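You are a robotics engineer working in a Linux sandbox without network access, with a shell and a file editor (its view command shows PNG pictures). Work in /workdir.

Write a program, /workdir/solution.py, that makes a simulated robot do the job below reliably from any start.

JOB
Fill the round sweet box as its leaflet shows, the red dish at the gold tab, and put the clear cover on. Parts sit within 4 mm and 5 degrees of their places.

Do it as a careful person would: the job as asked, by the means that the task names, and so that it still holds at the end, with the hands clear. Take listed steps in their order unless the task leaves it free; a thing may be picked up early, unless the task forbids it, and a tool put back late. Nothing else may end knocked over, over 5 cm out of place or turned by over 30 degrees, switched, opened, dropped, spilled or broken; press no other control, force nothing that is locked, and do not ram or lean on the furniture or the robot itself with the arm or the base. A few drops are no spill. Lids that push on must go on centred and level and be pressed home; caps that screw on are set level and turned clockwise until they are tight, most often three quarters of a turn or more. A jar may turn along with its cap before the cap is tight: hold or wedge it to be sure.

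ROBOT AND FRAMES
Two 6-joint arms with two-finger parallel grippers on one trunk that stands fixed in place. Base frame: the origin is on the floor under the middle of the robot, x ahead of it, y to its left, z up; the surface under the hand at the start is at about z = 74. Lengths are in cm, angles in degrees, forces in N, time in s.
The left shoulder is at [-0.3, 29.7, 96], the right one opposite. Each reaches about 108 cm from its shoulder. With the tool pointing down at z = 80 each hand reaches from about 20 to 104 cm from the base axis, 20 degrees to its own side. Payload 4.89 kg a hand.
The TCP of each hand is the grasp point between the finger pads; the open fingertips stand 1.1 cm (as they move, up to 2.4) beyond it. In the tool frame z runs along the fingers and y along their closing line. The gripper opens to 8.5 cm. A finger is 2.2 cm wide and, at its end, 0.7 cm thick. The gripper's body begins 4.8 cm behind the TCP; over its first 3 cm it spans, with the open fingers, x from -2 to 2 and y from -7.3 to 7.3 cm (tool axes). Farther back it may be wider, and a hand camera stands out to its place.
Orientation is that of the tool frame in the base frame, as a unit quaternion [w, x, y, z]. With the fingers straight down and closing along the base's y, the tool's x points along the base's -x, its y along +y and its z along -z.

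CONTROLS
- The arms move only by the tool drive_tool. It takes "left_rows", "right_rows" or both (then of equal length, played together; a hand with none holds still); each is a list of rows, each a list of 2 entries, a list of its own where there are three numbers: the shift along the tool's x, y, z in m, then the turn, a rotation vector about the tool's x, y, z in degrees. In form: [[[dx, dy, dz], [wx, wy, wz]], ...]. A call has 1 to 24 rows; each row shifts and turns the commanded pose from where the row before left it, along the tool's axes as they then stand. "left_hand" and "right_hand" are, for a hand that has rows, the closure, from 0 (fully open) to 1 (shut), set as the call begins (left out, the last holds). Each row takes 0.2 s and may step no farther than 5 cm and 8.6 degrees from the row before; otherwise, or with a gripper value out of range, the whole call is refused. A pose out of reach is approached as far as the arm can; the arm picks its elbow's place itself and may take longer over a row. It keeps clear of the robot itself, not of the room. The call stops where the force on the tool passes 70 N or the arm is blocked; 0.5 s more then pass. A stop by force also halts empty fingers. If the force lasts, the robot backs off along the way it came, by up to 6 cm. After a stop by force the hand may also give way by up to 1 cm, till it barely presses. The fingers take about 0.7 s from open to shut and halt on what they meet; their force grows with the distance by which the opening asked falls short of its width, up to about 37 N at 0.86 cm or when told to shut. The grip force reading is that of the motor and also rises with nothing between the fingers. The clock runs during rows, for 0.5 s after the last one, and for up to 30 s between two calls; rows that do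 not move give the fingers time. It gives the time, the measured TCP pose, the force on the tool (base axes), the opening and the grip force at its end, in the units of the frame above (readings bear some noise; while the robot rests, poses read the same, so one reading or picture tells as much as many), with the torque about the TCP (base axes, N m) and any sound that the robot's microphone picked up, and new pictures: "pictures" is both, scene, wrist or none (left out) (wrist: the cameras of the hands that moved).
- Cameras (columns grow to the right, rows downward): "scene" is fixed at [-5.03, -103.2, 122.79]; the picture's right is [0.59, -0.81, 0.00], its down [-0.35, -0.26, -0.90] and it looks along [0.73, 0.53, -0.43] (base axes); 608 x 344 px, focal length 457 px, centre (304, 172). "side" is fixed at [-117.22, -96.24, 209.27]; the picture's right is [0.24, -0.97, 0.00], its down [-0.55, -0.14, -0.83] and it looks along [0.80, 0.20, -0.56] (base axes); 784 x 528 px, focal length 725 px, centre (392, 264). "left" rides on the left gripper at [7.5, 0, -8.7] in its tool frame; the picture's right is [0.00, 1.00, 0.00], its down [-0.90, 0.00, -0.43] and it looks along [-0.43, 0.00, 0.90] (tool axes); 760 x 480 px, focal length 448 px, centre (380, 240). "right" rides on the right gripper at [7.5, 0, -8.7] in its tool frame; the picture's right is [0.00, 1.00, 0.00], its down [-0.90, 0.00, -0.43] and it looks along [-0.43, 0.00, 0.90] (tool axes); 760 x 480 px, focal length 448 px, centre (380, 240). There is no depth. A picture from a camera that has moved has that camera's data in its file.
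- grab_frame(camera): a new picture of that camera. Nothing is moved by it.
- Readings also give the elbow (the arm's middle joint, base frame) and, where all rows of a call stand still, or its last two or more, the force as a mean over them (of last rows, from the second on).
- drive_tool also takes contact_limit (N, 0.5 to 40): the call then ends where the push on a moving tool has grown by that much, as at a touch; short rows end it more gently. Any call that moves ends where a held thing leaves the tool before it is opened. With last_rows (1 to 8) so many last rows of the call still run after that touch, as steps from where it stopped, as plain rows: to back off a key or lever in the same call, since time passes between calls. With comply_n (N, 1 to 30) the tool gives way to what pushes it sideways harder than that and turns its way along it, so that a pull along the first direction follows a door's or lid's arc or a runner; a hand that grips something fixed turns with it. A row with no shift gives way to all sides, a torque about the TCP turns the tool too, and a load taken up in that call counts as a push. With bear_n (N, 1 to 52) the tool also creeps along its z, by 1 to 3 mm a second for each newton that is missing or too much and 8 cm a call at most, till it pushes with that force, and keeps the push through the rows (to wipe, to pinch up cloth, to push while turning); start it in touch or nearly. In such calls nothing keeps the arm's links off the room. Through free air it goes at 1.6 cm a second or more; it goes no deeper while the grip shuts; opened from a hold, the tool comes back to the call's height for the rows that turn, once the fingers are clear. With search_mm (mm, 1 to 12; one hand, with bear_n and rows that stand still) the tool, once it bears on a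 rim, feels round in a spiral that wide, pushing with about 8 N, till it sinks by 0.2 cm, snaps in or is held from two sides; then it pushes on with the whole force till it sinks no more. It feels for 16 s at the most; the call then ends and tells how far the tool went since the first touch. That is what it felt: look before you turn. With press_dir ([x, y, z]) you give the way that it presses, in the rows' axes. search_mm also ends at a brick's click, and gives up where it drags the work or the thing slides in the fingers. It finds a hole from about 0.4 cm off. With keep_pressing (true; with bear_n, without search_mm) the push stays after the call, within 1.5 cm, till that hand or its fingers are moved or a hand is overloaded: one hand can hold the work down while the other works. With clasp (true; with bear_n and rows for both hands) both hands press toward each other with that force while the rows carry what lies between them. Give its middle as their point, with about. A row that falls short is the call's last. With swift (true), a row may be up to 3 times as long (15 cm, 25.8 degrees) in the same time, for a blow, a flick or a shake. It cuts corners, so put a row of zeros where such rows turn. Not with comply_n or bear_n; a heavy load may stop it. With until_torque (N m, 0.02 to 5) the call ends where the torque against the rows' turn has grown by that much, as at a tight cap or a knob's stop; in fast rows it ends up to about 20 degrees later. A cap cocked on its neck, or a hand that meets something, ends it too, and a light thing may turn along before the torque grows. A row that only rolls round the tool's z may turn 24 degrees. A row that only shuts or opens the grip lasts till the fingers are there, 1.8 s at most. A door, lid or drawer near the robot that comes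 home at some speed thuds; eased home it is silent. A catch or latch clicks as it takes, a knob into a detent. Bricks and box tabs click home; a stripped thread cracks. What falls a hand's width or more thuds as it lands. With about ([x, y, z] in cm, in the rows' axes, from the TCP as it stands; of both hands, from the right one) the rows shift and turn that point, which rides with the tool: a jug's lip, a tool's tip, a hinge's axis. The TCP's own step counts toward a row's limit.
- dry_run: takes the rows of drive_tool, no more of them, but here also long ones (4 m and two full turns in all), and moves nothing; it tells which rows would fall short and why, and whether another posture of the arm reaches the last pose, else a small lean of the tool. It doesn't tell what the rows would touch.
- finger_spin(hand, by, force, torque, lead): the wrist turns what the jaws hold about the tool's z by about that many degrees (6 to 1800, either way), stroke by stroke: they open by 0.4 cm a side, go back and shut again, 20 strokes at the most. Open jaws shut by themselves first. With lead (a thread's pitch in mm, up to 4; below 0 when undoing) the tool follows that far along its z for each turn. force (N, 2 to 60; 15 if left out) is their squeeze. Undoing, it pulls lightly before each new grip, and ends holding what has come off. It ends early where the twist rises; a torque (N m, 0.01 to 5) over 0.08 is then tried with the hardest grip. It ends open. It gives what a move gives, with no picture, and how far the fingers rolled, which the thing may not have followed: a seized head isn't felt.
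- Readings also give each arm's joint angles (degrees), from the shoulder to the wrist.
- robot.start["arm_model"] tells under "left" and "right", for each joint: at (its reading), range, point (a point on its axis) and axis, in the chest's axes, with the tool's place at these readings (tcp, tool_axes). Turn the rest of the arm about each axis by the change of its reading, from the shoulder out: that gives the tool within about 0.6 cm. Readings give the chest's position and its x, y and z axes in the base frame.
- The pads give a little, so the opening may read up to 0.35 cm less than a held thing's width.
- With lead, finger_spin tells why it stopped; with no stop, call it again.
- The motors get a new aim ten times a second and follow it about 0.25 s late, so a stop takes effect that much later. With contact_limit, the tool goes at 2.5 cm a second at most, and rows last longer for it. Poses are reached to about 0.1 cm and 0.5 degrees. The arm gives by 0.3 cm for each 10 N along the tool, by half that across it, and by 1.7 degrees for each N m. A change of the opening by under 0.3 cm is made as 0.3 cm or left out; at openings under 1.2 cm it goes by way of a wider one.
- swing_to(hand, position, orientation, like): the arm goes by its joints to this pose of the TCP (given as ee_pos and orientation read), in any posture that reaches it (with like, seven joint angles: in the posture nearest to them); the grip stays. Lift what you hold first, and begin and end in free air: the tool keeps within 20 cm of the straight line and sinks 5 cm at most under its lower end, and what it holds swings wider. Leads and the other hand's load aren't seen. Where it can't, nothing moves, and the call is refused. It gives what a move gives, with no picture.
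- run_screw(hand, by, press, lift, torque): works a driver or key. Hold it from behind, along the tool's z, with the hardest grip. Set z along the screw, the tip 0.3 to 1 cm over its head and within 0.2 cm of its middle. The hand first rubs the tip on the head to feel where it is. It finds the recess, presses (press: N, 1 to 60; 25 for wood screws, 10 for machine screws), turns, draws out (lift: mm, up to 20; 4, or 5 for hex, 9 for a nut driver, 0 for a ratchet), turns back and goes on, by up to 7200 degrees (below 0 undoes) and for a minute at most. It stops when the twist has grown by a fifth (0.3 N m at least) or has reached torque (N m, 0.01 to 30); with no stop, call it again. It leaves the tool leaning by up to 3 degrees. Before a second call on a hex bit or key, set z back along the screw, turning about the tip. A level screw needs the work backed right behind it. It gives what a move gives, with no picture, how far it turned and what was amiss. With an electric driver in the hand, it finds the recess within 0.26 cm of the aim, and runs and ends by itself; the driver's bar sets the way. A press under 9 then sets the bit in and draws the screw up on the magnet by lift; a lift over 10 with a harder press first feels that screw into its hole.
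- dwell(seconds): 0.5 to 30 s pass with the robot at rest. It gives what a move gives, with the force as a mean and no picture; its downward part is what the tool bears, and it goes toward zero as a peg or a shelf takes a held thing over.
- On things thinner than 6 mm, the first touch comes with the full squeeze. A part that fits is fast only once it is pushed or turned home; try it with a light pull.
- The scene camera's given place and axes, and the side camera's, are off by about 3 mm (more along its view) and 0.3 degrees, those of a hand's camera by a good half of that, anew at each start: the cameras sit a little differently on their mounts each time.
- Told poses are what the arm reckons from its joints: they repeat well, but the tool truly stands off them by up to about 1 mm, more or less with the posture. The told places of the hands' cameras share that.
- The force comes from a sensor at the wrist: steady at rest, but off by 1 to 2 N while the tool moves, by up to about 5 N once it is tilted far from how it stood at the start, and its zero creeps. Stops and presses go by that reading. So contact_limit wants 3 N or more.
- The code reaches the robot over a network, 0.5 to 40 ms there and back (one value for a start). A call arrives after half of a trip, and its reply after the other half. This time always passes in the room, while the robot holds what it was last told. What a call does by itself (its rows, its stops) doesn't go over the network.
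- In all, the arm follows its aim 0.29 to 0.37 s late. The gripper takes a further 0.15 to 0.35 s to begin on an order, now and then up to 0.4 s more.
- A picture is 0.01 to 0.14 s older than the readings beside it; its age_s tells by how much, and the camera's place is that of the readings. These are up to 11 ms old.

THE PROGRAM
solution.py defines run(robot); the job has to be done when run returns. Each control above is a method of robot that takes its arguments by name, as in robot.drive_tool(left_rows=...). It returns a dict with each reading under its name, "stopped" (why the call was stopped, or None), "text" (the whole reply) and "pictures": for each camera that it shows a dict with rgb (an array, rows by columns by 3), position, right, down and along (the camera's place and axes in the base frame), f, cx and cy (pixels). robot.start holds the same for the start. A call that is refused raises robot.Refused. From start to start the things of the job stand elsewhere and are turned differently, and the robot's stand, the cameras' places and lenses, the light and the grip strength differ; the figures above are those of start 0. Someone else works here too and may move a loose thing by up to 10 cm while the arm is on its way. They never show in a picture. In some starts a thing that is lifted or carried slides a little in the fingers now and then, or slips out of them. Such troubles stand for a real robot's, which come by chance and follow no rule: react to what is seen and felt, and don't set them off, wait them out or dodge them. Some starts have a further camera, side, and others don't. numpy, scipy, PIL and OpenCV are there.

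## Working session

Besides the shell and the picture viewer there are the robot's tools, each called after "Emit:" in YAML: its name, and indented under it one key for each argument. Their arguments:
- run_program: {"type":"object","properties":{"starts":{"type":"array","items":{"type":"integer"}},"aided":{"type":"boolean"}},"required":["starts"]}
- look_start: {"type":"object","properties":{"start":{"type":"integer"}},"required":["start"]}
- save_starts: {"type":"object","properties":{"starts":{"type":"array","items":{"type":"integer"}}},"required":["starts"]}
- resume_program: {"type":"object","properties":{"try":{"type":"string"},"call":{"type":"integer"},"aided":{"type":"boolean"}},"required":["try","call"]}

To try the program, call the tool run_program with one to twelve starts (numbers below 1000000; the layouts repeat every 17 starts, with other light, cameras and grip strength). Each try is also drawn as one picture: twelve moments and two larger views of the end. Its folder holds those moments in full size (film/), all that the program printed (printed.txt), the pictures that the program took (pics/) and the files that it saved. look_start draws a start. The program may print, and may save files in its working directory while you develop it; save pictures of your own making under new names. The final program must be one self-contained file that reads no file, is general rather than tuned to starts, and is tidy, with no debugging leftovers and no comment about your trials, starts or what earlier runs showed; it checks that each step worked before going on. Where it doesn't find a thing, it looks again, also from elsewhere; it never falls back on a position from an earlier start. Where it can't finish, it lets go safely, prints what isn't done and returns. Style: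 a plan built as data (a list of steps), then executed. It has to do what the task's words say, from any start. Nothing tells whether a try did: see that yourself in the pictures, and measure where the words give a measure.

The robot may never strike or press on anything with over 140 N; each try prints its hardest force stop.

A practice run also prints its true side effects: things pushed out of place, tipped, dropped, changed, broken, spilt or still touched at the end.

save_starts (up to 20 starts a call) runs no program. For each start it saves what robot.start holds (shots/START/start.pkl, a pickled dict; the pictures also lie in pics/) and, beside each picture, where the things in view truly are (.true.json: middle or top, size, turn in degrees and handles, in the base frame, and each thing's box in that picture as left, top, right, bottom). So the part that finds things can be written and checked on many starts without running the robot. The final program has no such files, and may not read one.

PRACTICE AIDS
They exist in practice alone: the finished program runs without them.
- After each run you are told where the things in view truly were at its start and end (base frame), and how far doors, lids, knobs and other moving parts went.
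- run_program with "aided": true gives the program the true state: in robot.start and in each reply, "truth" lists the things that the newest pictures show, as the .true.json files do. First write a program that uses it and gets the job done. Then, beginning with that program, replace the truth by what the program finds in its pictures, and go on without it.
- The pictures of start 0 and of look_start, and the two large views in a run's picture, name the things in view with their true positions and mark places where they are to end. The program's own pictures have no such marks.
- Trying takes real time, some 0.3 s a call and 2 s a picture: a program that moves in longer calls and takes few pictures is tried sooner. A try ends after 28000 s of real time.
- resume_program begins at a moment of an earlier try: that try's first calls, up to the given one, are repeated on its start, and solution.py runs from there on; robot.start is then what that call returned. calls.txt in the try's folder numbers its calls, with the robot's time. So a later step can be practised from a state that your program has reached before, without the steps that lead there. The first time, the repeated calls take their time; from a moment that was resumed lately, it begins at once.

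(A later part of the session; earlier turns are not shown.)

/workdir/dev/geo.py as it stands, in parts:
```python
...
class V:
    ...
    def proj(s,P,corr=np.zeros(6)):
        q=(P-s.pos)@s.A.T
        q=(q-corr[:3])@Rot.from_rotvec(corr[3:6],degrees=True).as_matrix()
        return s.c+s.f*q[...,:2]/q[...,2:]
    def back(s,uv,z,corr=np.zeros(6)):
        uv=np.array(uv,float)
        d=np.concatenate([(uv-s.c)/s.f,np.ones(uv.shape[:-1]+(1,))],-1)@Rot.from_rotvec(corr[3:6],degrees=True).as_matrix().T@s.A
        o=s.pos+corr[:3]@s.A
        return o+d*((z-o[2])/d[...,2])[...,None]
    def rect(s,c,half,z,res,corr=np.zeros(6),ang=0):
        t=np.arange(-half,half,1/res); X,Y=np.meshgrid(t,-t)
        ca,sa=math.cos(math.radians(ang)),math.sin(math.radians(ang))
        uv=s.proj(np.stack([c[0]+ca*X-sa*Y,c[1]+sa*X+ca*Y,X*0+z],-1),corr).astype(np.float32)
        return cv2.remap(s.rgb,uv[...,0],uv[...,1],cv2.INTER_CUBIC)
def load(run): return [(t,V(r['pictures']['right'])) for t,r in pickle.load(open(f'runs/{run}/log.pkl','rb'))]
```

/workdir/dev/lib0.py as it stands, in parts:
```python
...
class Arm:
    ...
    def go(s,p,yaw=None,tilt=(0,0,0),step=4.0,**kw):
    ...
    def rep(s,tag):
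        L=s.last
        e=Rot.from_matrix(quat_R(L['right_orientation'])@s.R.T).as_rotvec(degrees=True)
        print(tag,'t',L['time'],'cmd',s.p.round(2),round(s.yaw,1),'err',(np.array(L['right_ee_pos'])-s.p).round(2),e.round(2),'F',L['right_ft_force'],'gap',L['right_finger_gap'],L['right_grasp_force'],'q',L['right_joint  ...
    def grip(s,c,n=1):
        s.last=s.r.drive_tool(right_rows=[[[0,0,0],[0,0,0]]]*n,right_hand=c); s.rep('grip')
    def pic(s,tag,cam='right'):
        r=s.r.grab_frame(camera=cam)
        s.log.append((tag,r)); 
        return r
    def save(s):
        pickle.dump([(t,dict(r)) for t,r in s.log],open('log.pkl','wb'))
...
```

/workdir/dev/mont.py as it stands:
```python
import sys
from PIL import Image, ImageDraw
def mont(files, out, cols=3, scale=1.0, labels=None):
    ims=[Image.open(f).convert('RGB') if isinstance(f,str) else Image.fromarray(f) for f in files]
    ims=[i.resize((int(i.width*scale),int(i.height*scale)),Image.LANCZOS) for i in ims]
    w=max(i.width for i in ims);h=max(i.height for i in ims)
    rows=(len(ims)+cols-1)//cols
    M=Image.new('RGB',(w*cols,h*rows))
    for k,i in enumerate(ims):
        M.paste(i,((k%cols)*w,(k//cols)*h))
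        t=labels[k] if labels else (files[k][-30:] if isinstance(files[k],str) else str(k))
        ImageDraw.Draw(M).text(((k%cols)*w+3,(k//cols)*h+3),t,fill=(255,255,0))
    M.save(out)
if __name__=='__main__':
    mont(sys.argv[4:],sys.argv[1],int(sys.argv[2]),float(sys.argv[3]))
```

View /workdir/dev/a.png

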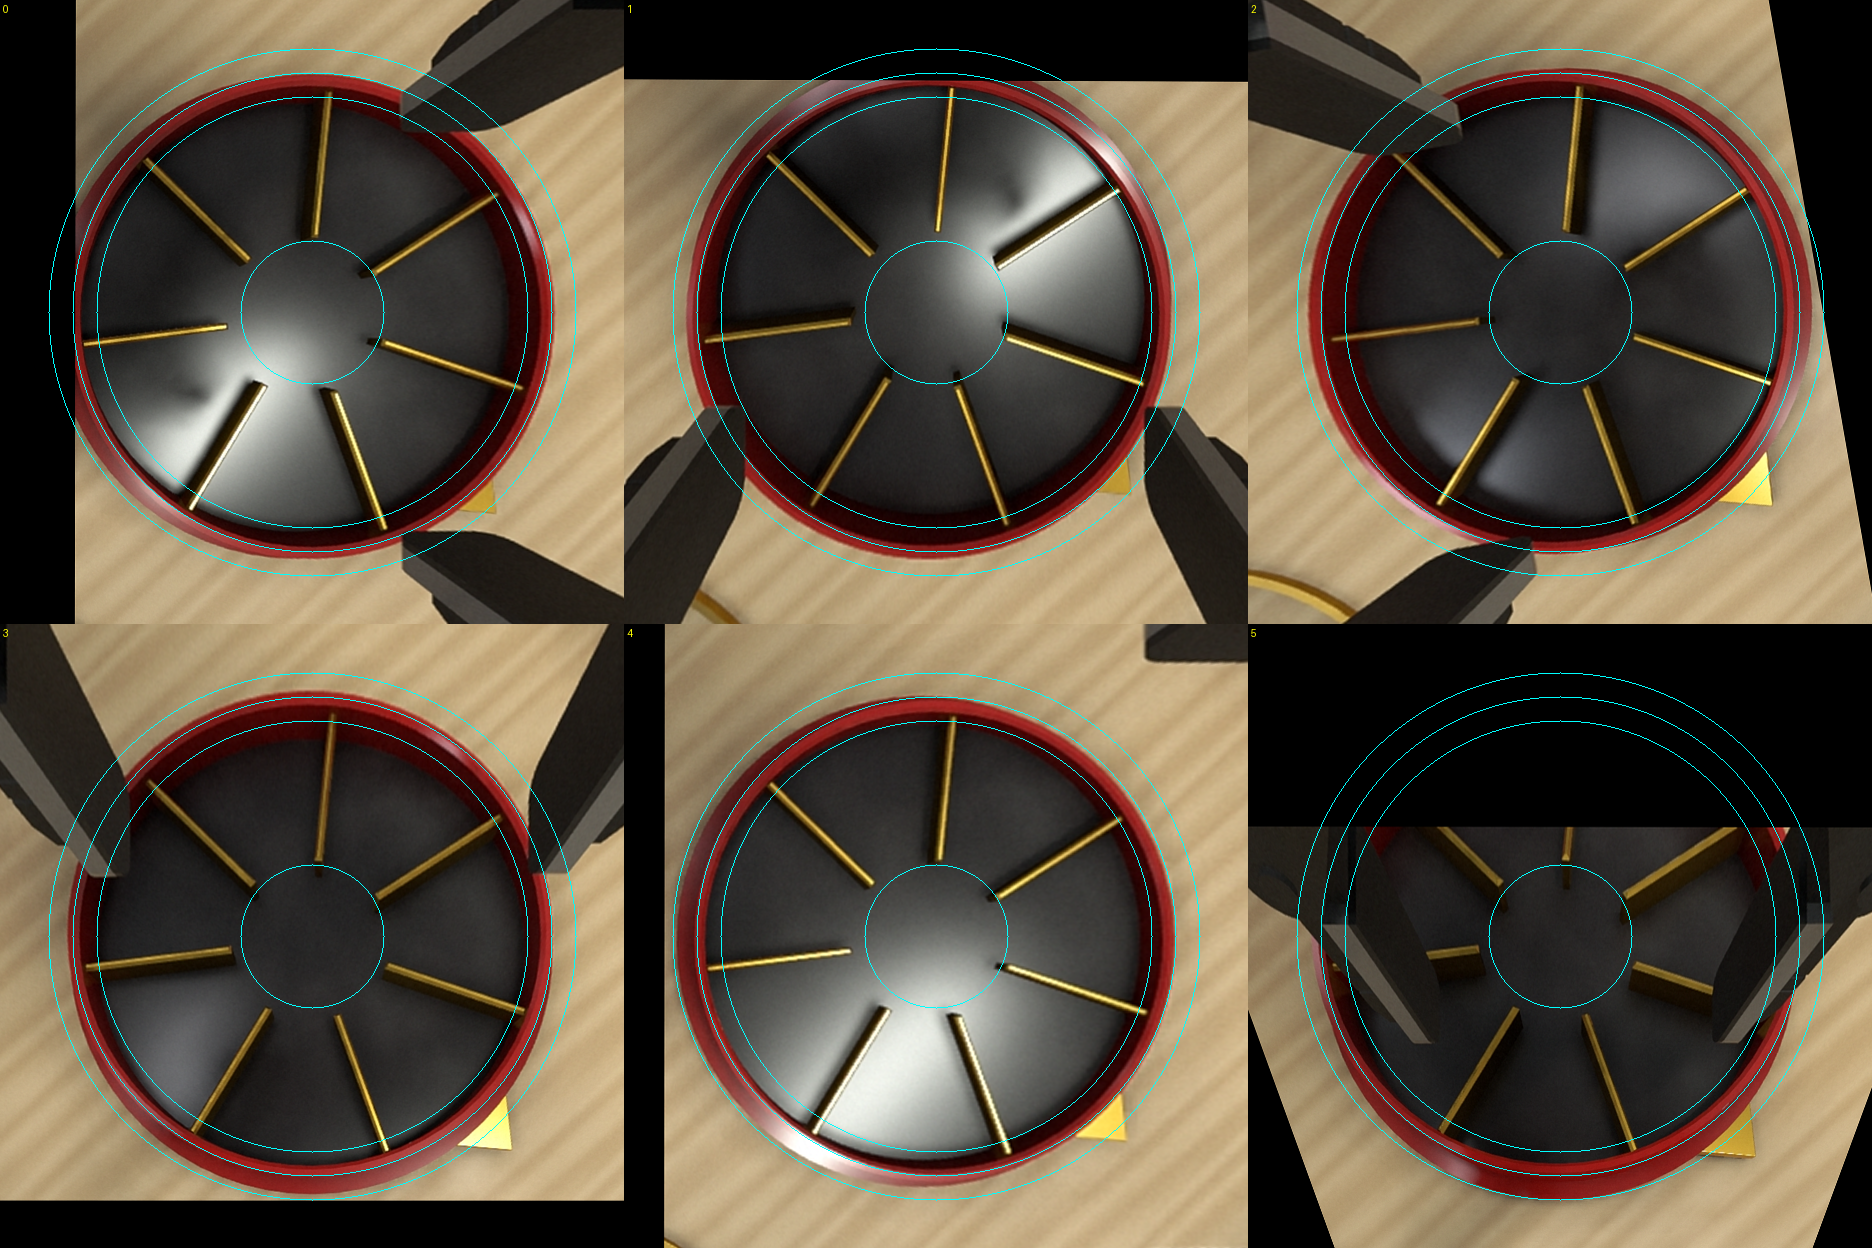

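```bash
cd /workdir; cat > dev/fitbox.py <<'E'
import sys; sys.path.insert(0,'dev')
from geo import *
from mont import mont
L=load('003_start0')
views=[v for t,v in L if t=='box']
def finger(uv):
    u=np.abs(uv[:,0]-380); return (uv[:,1]>295)&(u>145)|(uv[:,0]<8)|(uv[:,0]>752)|(uv[:,1]<8)|(uv[:,1]>472)
names=['x','y','yaw','zd','ro','rb','zb','ri','zf','zc']
x0=np.array([62.0,-55.9,-44,75.7,9.9,10.6,74.5,9.4,74.5,76.0]+[0]*6)
def circ(x,r,z,n=120):
    a=np.arange(n)*2*np.pi/n
    return np.stack([x[0]+r*np.cos(a),x[1]+r*np.sin(a),a*0+z],1),np.stack([-np.sin(a),np.cos(a),a*0],1)
def model(x):
    a=np.radians(x[2]+(np.arange(7)+.5)*360/7); r=np.linspace(3.8,8.6,14)
    A,R=[q.ravel() for q in np.meshgrid(a,r)]
    D=(np.stack([x[0]+R*np.cos(A),x[1]+R*np.sin(A),A*0+x[3]],1),np.stack([np.cos(A),np.sin(A),A*0],1))
    return {'div':D,'ro':circ(x,x[4],76.3),'rb':circ(x,x[5],x[6]),'floor':circ(x,x[7],x[8]),'cham':circ(x,x[7],x[9])}
x=x0.copy()
for it,Ls in enumerate((10,6,4,3,3)):
    obs=[];M=model(x);ims=[]
    for v in views:
        im=v.rgb.copy()
        f=v.rgb.astype(np.float32)+8; f=cv2.GaussianBlur(f,(0,0),.7)
        red=(f[...,0]-f[...,1])/(f[...,0]+f[...,1]); red2=f[...,0]-f[...,1]; gold=f[...,1]-f[...,2]
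        for k,(P,T) in M.items():
            uv=v.proj(P,x[10:]); t=v.proj(P+T*.05,x[10:])-uv; t/=np.linalg.norm(t,axis=1)[:,None]; n=np.stack([t[:,1],-t[:,0]],1)
            ok=~finger(uv)
            def rad(z): return np.linalg.norm(v.back(uv,z,x[10:])[:,:2]-x[:2],axis=1)
            if k!='div':
                n*=np.sign(((v.proj(P+(P-[x[0],x[1],P[0,2]])*.01,x[10:])-uv)*n).sum(1))[:,None]
            if k=='ro': ok&=rad(x[6])>x[5]+.1
            if k=='rb': ok&=(rad(76.3)>x[4]+.1)&(rad(74)>x[5]-.1)
            if k=='floor': ok&=rad(x[9])<x[7]-.1
            if k=='cham': ok&=rad(x[8])>x[7]+.1
            s=np.arange(-Ls-4,Ls+4.01,.25); q=(uv[:,None]+s[None,:,None]*n[:,None]).astype(np.float32)
            F={'div':gold,'ro':f[...,1],'rb':f[...,1],'floor':red2,'cham':red2}[k]
            pr=cv2.remap(F,q[...,0],q[...,1],cv2.INTER_LINEAR)
            if k=='div': g=cv2.GaussianBlur(pr,(0,0),sigmaX=6,sigmaY=.01)
            else: g=np.gradient(pr,axis=1)
            g[:,np.abs(s)>Ls]=-1e9; j=g.argmax(1); ok&=np.abs(s[j])<Ls
            tg=uv+s[j][:,None]*n
            obs.append((v,k,ok,tg[ok],n[ok]))
            for p in uv[ok]: im[int(round(p[1])),int(round(p[0]))]=(0,255,255)
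        ims.append(im)
    def res(x):
        M=model(x)
        return np.concatenate([((v.proj(M[k][0][ok],x[10:])-tg)*n).sum(1) for v,k,ok,tg,n in obs]+[x[10:13]/.2,x[13:]/.2])
    r=least_squares(res,x,loss='cauchy',f_scale=.7); x=r.x
    print(dict(zip(names,x.round(3))),x[10:].round(3),np.median(np.abs(r.fun)))
print(np.sqrt(np.diag(np.linalg.inv(r.jac.T@r.jac))).round(3))
for k in M: print(k,[round(float(np.median(np.abs(((v.proj(model(x)[k][0][ok],x[10:])-tg)*n).sum(1)))),2) for v,kk,ok,tg,n in obs if kk==k and ok.any()])
mont([ims[i] for i in (1,3,5,0)],'dev/a.png',2,1.2)
E
python3 dev/fitbox.py | sed 's/np.float64//g'
```

```text
{'x': (61.916), 'y': (-55.961), 'yaw': (-44.372), 'zd': (75.87), 'ro': (9.852), 'rb': (10.598), 'zb': (74.788), 'ri': (9.402), 'zf': (74.775), 'zc': (76.201)} [ 0.071  0.196 -0.051  0.122  0.079  0.084] 0.28788096499662374
{'x': (61.914), 'y': (-55.961), 'yaw': (-44.308), 'zd': (75.834), 'ro': (9.829), 'rb': (10.605), 'zb': (74.764), 'ri': (9.41), 'zf': (74.741), 'zc': (76.164)} [ 0.052  0.177 -0.034  0.117  0.127  0.036] 0.2639608922415865
{'x': (61.914), 'y': (-55.961), 'yaw': (-44.328), 'zd': (75.84), 'ro': (9.836), 'rb': (10.608), 'zb': (74.771), 'ri': (9.415), 'zf': (74.748), 'zc': (76.169)} [ 0.051  0.177 -0.047  0.111  0.129  0.055] 0.2559094273338895
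{'x': (61.914), 'y': (-55.961), 'yaw': (-44.332), 'zd': (75.83), 'ro': (9.827), 'rb': (10.607), 'zb': (74.759), 'ri': (9.411), 'zf': (74.743), 'zc': (76.164)} [ 0.052  0.174 -0.036  0.113  0.124  0.058] 0.25657007516504365
{'x': (61.914), 'y': (-55.961), 'yaw': (-44.325), 'zd': (75.85), 'ro': (9.841), 'rb': (10.607), 'zb': (74.78), 'ri': (9.415), 'zf': (74.755), 'zc': (76.176)} [ 0.053  0.187 -0.053  0.126  0.123  0.052] 0.2601795003603352
[0.003 0.003 0.12  0.033 0.026 0.013 0.04  0.012 0.032 0.032 0.025 0.023
 0.034 0.038 0.063 0.106]
div [0.24, 0.5, 0.24, 0.24, 0.24, 0.25, 0.25]
ro [0.19, 0.25, 0.45, 0.2, 0.25, 0.25]
rb [0.26, 0.47, 0.27, 0.26, 0.25, 0.25, 0.53]
floor [0.27, 0.38, 0.46, 0.26, 0.48, 0.34, 0.46]
cham [0.28, 0.27, 0.31, 0.25, 0.27, 0.29, 0.24]
```

```bash
cd /workdir; cat > dev/fitdish.py <<'E'
import sys; sys.path.insert(0,'dev')
from geo import *
from mont import mont
L=load('003_start0')
corr=np.array([0.052,0.177,-0.04,0.117,0.125,0.055])
views=[v for t,v in L if t=='red']
ims=[v.rect([41.8,-49.3],5,77.8,60,corr,ang=-84) for v in views]
v=[v for t,v in L if t=='pot'][1]
ims.append(v.rect([78.7,-19.2],5,77.8,60,corr,ang=33))
for im in ims:
    cv2.rectangle(im,(int(300-3.65*60),int(300-2.8*60)),(int(300+3.65*60),int(300+2.8*60)),(0,255,255),1)
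    for k in range(-4,5): cv2.line(im,(300+k*60,0),(300+k*60,20),(0,255,255)); cv2.line(im,(0,300+k*60),(20,300+k*60),(0,255,255))
mont(ims,'dev/a.png',3)
E
python3 dev/fitdish.py
```

```text
(no output)
```

View /workdir/dev/a.png

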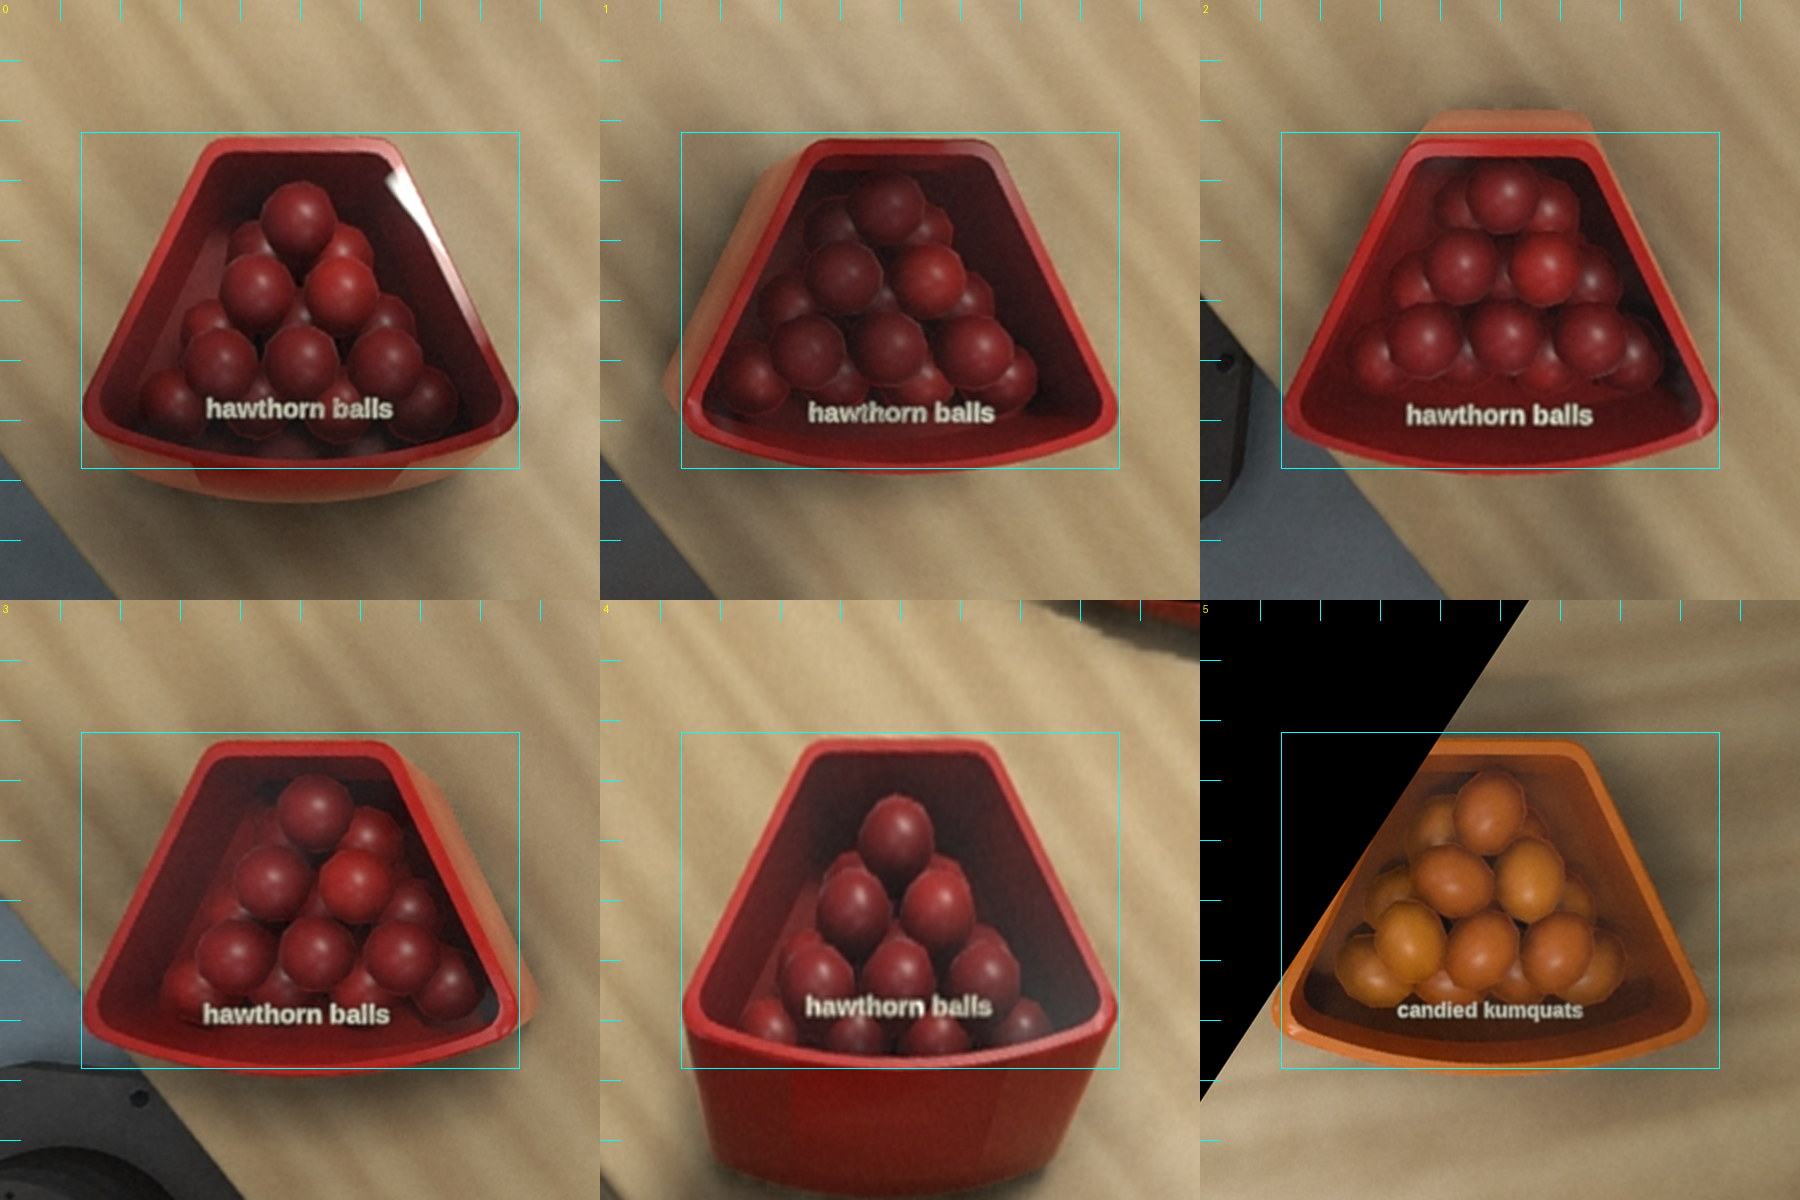

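```bash
cd /workdir; cat > dev/fitdish.py <<'E'
import sys; sys.path.insert(0,'dev')
from geo import *
from mont import mont
L=load('003_start0')
corr=np.array([0.052,0.177,-0.04,0.117,0.125,0.055])
views=[v for t,v in L if t=='red']
H=np.pi/7
def outline(R,a,d,rc):
    # x outward from the wedge's apex (box centre)
    Rc,ac,dc=R-rc,a+rc,d+rc
    e=np.array([np.cos(H),np.sin(H)]); m=np.array([-np.sin(H),np.cos(H)])
    t1=(ac+dc*m[0])/e[0]; A=t1*e-dc*m
    B=np.sqrt(Rc**2-dc**2)*e-dc*m; b=np.arctan2(B[1],B[0])
    P=[];N=[]
    for t in np.linspace(0.05,.95,8): P.append([ac,A[1]*t]);N.append(np.pi)
    for t in np.linspace(np.pi,np.pi/2+H,5)[1:-1]: P.append(A);N.append(t)
    for t in np.linspace(0.02,.98,20): P.append(A+(B-A)*t);N.append(np.pi/2+H)
    for t in np.linspace(np.pi/2+H,b,7)[1:-1]: P.append(B);N.append(t)
    for t in np.linspace(b,0.01,16): P.append([Rc*np.cos(t),Rc*np.sin(t)]);N.append(t)
    P=np.array(P);N=np.array(N);N=np.stack([np.cos(N),np.sin(N)],1)
    P=np.vstack([P,P[::-1]*[1,-1]]);N=np.vstack([N,N[::-1]*[1,-1]])
    return P+rc*N,N
names='x y yaw R a d rc w ztop inset zbot'.split()
x=np.array([41.7,-49.3,-174,9.2,3.6,.3,.4,.25,77.8,0.0,74.0])
def model(x):
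    P,N=outline(*x[3:7]); P=P-[(x[3]+x[4])/2,0]; c,s=np.cos(np.radians(x[2])),np.sin(np.radians(x[2])); Rm=np.array([[c,s],[-s,c]])
    P=P@Rm+x[:2];N=N@Rm; z=np.ones((len(P),1)); N3=np.hstack([N,0*z])
    return {'out':(np.hstack([P,z*x[8]]),N3),'in':(np.hstack([P-N*x[7],z*x[8]]),N3),'bot':(np.hstack([P-N*x[9],z*x[10]]),N3)}
for Ls in (3,3,2.5,2,2):
    obs=[];M=model(x);ims=[]
    for v in views:
        im=cv2.resize(v.rgb,None,fx=3,fy=3,interpolation=cv2.INTER_CUBIC)
        f=cv2.GaussianBlur(v.rgb.astype(np.float32),(0,0),.7)
        for k,(P,N) in M.items():
            T=np.cross([0,0,1],N)
            uv=v.proj(P,corr); t=v.proj(P+T*.05,corr)-uv; t/=np.linalg.norm(t,axis=1)[:,None]; n=np.stack([t[:,1],-t[:,0]],1)
            face=((v.pos-P)*N).sum(1)
            ok={'out':face<-.3,'in':face<99,'bot':face>2}[k]
            s=np.arange(-Ls-1,Ls+1.01,.1); q=(uv[:,None]+s[None,:,None]*n[:,None]).astype(np.float32)
            pr=cv2.remap(f,q[...,0],q[...,1],cv2.INTER_CUBIC)
            g=np.linalg.norm(np.gradient(cv2.GaussianBlur(pr,(0,0),sigmaX=4,sigmaY=.01),axis=1),axis=2)
            g[:,np.abs(s)>Ls]=-1e9; j=g.argmax(1); ok&=np.abs(s[j])<Ls-.1
            tg=uv+s[j][:,None]*n
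            obs.append((v,k,ok,tg[ok],n[ok]))
            for p in uv[ok]: cv2.circle(im,(int(p[0]*3+1.5),int(p[1]*3+1.5)),1,(0,255,255),-1)
        c=(v.proj(np.array([x[0],x[1],77]),corr)*3).astype(int); ims.append(im[max(0,c[1]-380):c[1]+380,c[0]-400:c[0]+400])
    def res(x):
        M=model(x)
        return np.concatenate([((v.proj(M[k][0][ok],corr)-tg)*n).sum(1) for v,k,ok,tg,n in obs]+[[(x[10]-74)*100]])
    r=least_squares(res,x,loss='cauchy',f_scale=.7); x=r.x
    print(dict(zip(names,x.round(3))),np.median(np.abs(r.fun)))
mont(ims,'dev/a.png',3,.75)
E
python3 dev/fitdish.py | sed 's/np.float64//g'
```

```text
{'x': (41.673), 'y': (-49.305), 'yaw': (-174.092), 'R': (8.996), 'a': (3.43), 'd': (0.138), 'rc': (0.613), 'w': (0.238), 'ztop': (77.863), 'inset': (0.053), 'zbot': (73.89)} 0.6572207696868893
{'x': (41.674), 'y': (-49.31), 'yaw': (-174.067), 'R': (9.058), 'a': (3.512), 'd': (0.152), 'rc': (0.659), 'w': (0.219), 'ztop': (77.874), 'inset': (0.069), 'zbot': (73.836)} 0.41069364245368223
{'x': (41.674), 'y': (-49.31), 'yaw': (-174.048), 'R': (9.053), 'a': (3.507), 'd': (0.149), 'rc': (0.666), 'w': (0.219), 'ztop': (77.872), 'inset': (0.067), 'zbot': (73.854)} 0.4065603377593715
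{'x': (41.674), 'y': (-49.31), 'yaw': (-174.044), 'R': (9.053), 'a': (3.507), 'd': (0.149), 'rc': (0.671), 'w': (0.219), 'ztop': (77.873), 'inset': (0.066), 'zbot': (73.87)} 0.3990886646291616
{'x': (41.673), 'y': (-49.31), 'yaw': (-174.047), 'R': (9.042), 'a': (3.497), 'd': (0.145), 'rc': (0.669), 'w': (0.218), 'ztop': (77.873), 'inset': (0.065), 'zbot': (73.876)} 0.4048457511264112
```

View /workdir/dev/a.png

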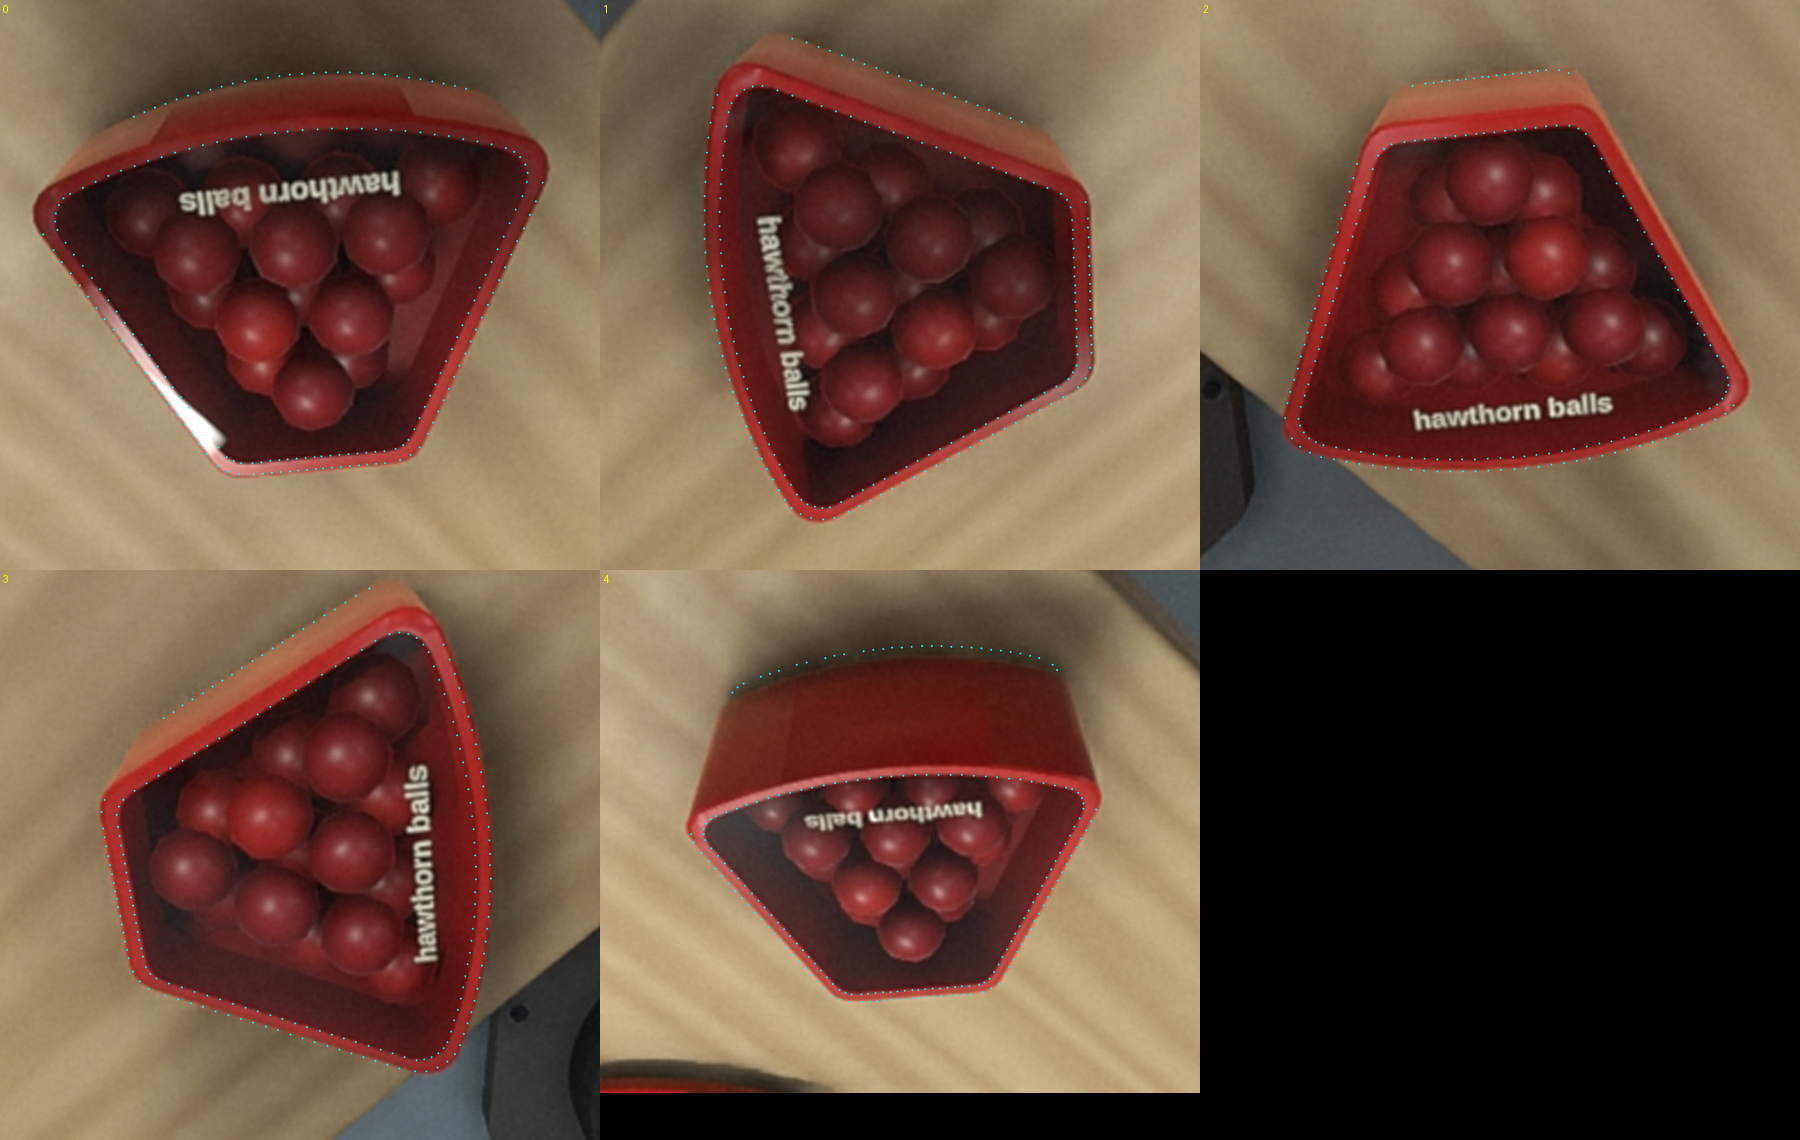

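```bash
cd /workdir; cat > dev/exp2.py <<'E'
def resync(a):
    a.p=np.array(a.last['right_ee_pos'])
def run(robot):
    a=Arm(robot); S=robot.start
    b=T(S,'round'); t=b['yaw']-90; bc=np.array([61.914,-55.961]); t=-44.3
    a.go([52,-44,80],0)
    for c in (0,.15,.34,.6,.8):
        a.grip(c,2)
        a.go([52,-44,77.5]); a.pic('gap')
        a.go([52,-44,74.5],contact_limit=4,step=.25); print(a.last['text'].split('\n')[-3:])
        robot.dwell(seconds=.5); a.last=robot.drive_tool(right_rows=[[[0,0,0],[0,0,0]]]*2); a.rep('still'); resync(a)
        a.go([52,-44,79])
    a.grip(.1,2)
    d=np.array([41.673,-49.31]); dy=-174.05
    a.go([d[0],d[1],82],dy+90); a.pic('pre')
    a.go([d[0],d[1],78.1],contact_limit=5); a.pic('down')
    a.grip(1); a.pic('held0')
    a.go([d[0],d[1],83]); a.pic('held1'); print(a.last['text'])
    u=np.array([np.cos(np.radians(t)),np.sin(np.radians(t))]); s=bc+6.4*u
    a.go([s[0],s[1],83],t+90); a.pic('held2')
    a.go([s[0],s[1],80.8]); a.pic('held3')
    a.go([s[0],s[1],78.3],contact_limit=4,step=.25); print(a.last['text']); resync(a); a.pic('held4')
    for dv in (u*.5,-u*.5,np.array([-u[1],u[0]])*.5,np.array([u[1],-u[0]])*.5):
        z=79.05
        a.go([s[0],s[1],z])
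        a.go([s[0]+dv[0],s[1]+dv[1],z],contact_limit=3,step=.05); r=a.pic('side'); print(dv,np.array(a.last['right_ee_pos'][:2])-s,T(r,'round'),T(r,'red'));resync(a)
    a.go([s[0],s[1],z]); a.go([s[0],s[1],78.3],contact_limit=4,step=.1); resync(a)
    a.grip(.27); a.pic('open'); a.go(a.p+[0,0,5]); r=a.pic('after'); print(T(r,'round'),T(r,'red'))
    a.save()
E
cat dev/lib0.py dev/exp2.py > solution.py
```

```text
(no output)
```

Emit:
run_program:
  starts: [0]
  aided: true

```text
start 0: the program ran to its end; ended at 73 s after 69 calls; force stops 0; side effects: none; picture: runs/004_start0/film.png
truly, at the start (base frame, cm): round enamel box middle [62.7, -56.5, 75.1], turned 46.0 degrees; red sweet dish middle [41.8, -49.3, 75.9], turned -84.0 degrees; orange sweet dish middle [78.7, -19.2, 75.9], turned 33.0 degrees; yellow sweet dish middle [88.1, -48.2, 75.9], turned 91.0 degrees; green sweet dish middle [66.0, -29.5, 75.9], turned 129.0 degrees; blue sweet dish middle [32.8, -62.9, 75.9], turned -21.0 degrees; purple sweet dish middle [93.1, -38.1, 75.9], turned 97.0 degrees; pink sweet dish middle [79.0, -39.5, 75.9], turned -81.0 degrees; white centre pot middle [91.6, -20.1, 76.6], turned 107.0 degrees; clear cover middle [45.9, -78.0, 78.3], turned -133.0 degrees
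truly, at the end (base frame, cm): round enamel box middle [62.4, -56.6, 75.1], turned 45.0 degrees; red sweet dish middle [66.5, -60.5, 76.6], turned 45.0 degrees; orange sweet dish middle [78.7, -19.2, 75.9], turned 33.0 degrees; yellow sweet dish middle [88.1, -48.2, 75.9], turned 91.0 degrees; green sweet dish middle [66.0, -29.5, 75.9], turned 129.0 degrees; blue sweet dish middle [32.8, -62.9, 75.9], turned -21.0 degrees; purple sweet dish middle [93.1, -38.1, 75.9], turned 97.0 degrees; pink sweet dish middle [79.0, -39.5, 75.9], turned -81.0 degrees; white centre pot middle [91.6, -20.1, 76.6], turned 107.0 degrees; clear cover middle [45.9, -78.0, 78.3], turned -133.0 degrees; sweet box leaflet middle [85.9, -75.7, 87.3], turned -137.0 degrees
4, -0.9] gap 5.57 35.6 q [-29.2, 34.6, 0.0, 100.7, 135.6, 89.8, -74.8] stopped in row 6 (right hand): the force on the tool changed by as much as was asked; the commanded pose now lies on the row's line, as far along as the tool got
[0.34920764 0.35784637] [0.0655665  0.07085783] {'name': 'round enamel box', 'centre': [62.5, -56.5, 75.1], 'size': [21.2, 23.0, 2.3], 'yaw': 45.0, 'tilt': 0, 'foot_top_z': [74.0, 76.3]} {'name': 'red sweet dish', 'centre': [66.6, -60.4, 76.8], 'size': [7.3, 5.6, 3.8], 'yaw': 46.0, 'tilt': 1, 'foot_top_z': [74.9, 78.8]}
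go t 65.4 cmd [ 66.49 -60.43  79.05] 45.7 err [-0.01  0.01  0.  ] [ 0.03 -0.36 -0.16] F [0.0, 0.2, -1.5] gap 5.57 36.0 q [-29.3, 34.4, 0.0, 100.8, 135.6, 89.8, -74.9] None
go t 67.9 cmd [ 66.15 -60.79  79.05] 45.7 err [0.15 0.16 0.01] [ 0.19 -0.17 -0.31] F [-0.9, 0.5, -1.6] gap 5.57 36.6 q [-29.5, 34.4, 0.0, 100.8, 135.3, 89.8, -74.9] stopped in row 10 (right hand): the force on the tool changed by as much as was asked; the commanded pose now lies on the row's line, as far along as the tool got
[-0.34920764 -0.35784637] [-0.1944335  -0.19914217] {'name': 'round enamel box', 'centre': [62.4, -56.6, 75.1], 'size': [21.2, 23.0, 2.3], 'yaw': 45.0, 'tilt': 0, 'foot_top_z': [74.0, 76.3]} {'name': 'red sweet dish', 'centre': [66.3, -60.7, 76.9], 'size': [7.3, 5.6, 3.8], 'yaw': 46.0, 'tilt': 0, 'foot_top_z': [75.0, 78.8]}
go t 68.7 cmd [ 66.49 -60.43  79.05] 45.7 err [ 0.01 -0.02 -0.03] [ 0.    0.   -0.31] F [-1.9, -1.8, -1.3] gap 5.57 36.1 q [-29.2, 34.6, 0.0, 100.5, 135.1, 90.0, -74.6] None
go t 70.5 cmd [ 66.49 -60.43  78.3 ] 45.7 err [-0.01 -0.04  0.46] [ 0.04 -0.11 -0.31] F [-0.7, -0.4, 0.1] gap 5.57 36.4 q [-29.2, 34.9, 0.0, 100.5, 135.4, 89.9, -74.7] stopped in row 6 (right hand): the force on the tool changed by as much as was asked; the commanded pose now lies on the row's line, as far along as the tool got
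grip t 72.3 cmd [ 66.48 -60.47  78.76] 45.7 err [ 0.07  0.05 -0.02] [ 0.04 -0.11 -0.16] F [-0.4, -0.6, -1.0] gap 6.2 0.1 q [-29.2, 34.9, 0.0, 100.5, 135.4, 89.9, -74.6] None
go t 73.3 cmd [ 66.48 -60.47  83.76] 45.7 err [0.07 0.05 0.01] [ 0.04 -0.11 -0.31] F [-0.4, 0.2, -2.6] gap 6.2 0.1 q [-29.2, 30.2, 0.0, 98.9, 129.2, 89.9, -74.6] None
{'name': 'round enamel box', 'centre': [62.4, -56.6, 75.1], 'size': [21.2, 23.0, 2.3], 'yaw': 45.0, 'tilt': 0, 'foot_top_z': [74.0, 76.3]} {'name': 'red sweet dish', 'centre': [66.5, -60.5, 76.6], 'size': [7.3, 5.6, 3.8], 'yaw': 45.0, 'tilt': 0, 'foot_top_z': [74.7, 78.5]}
```

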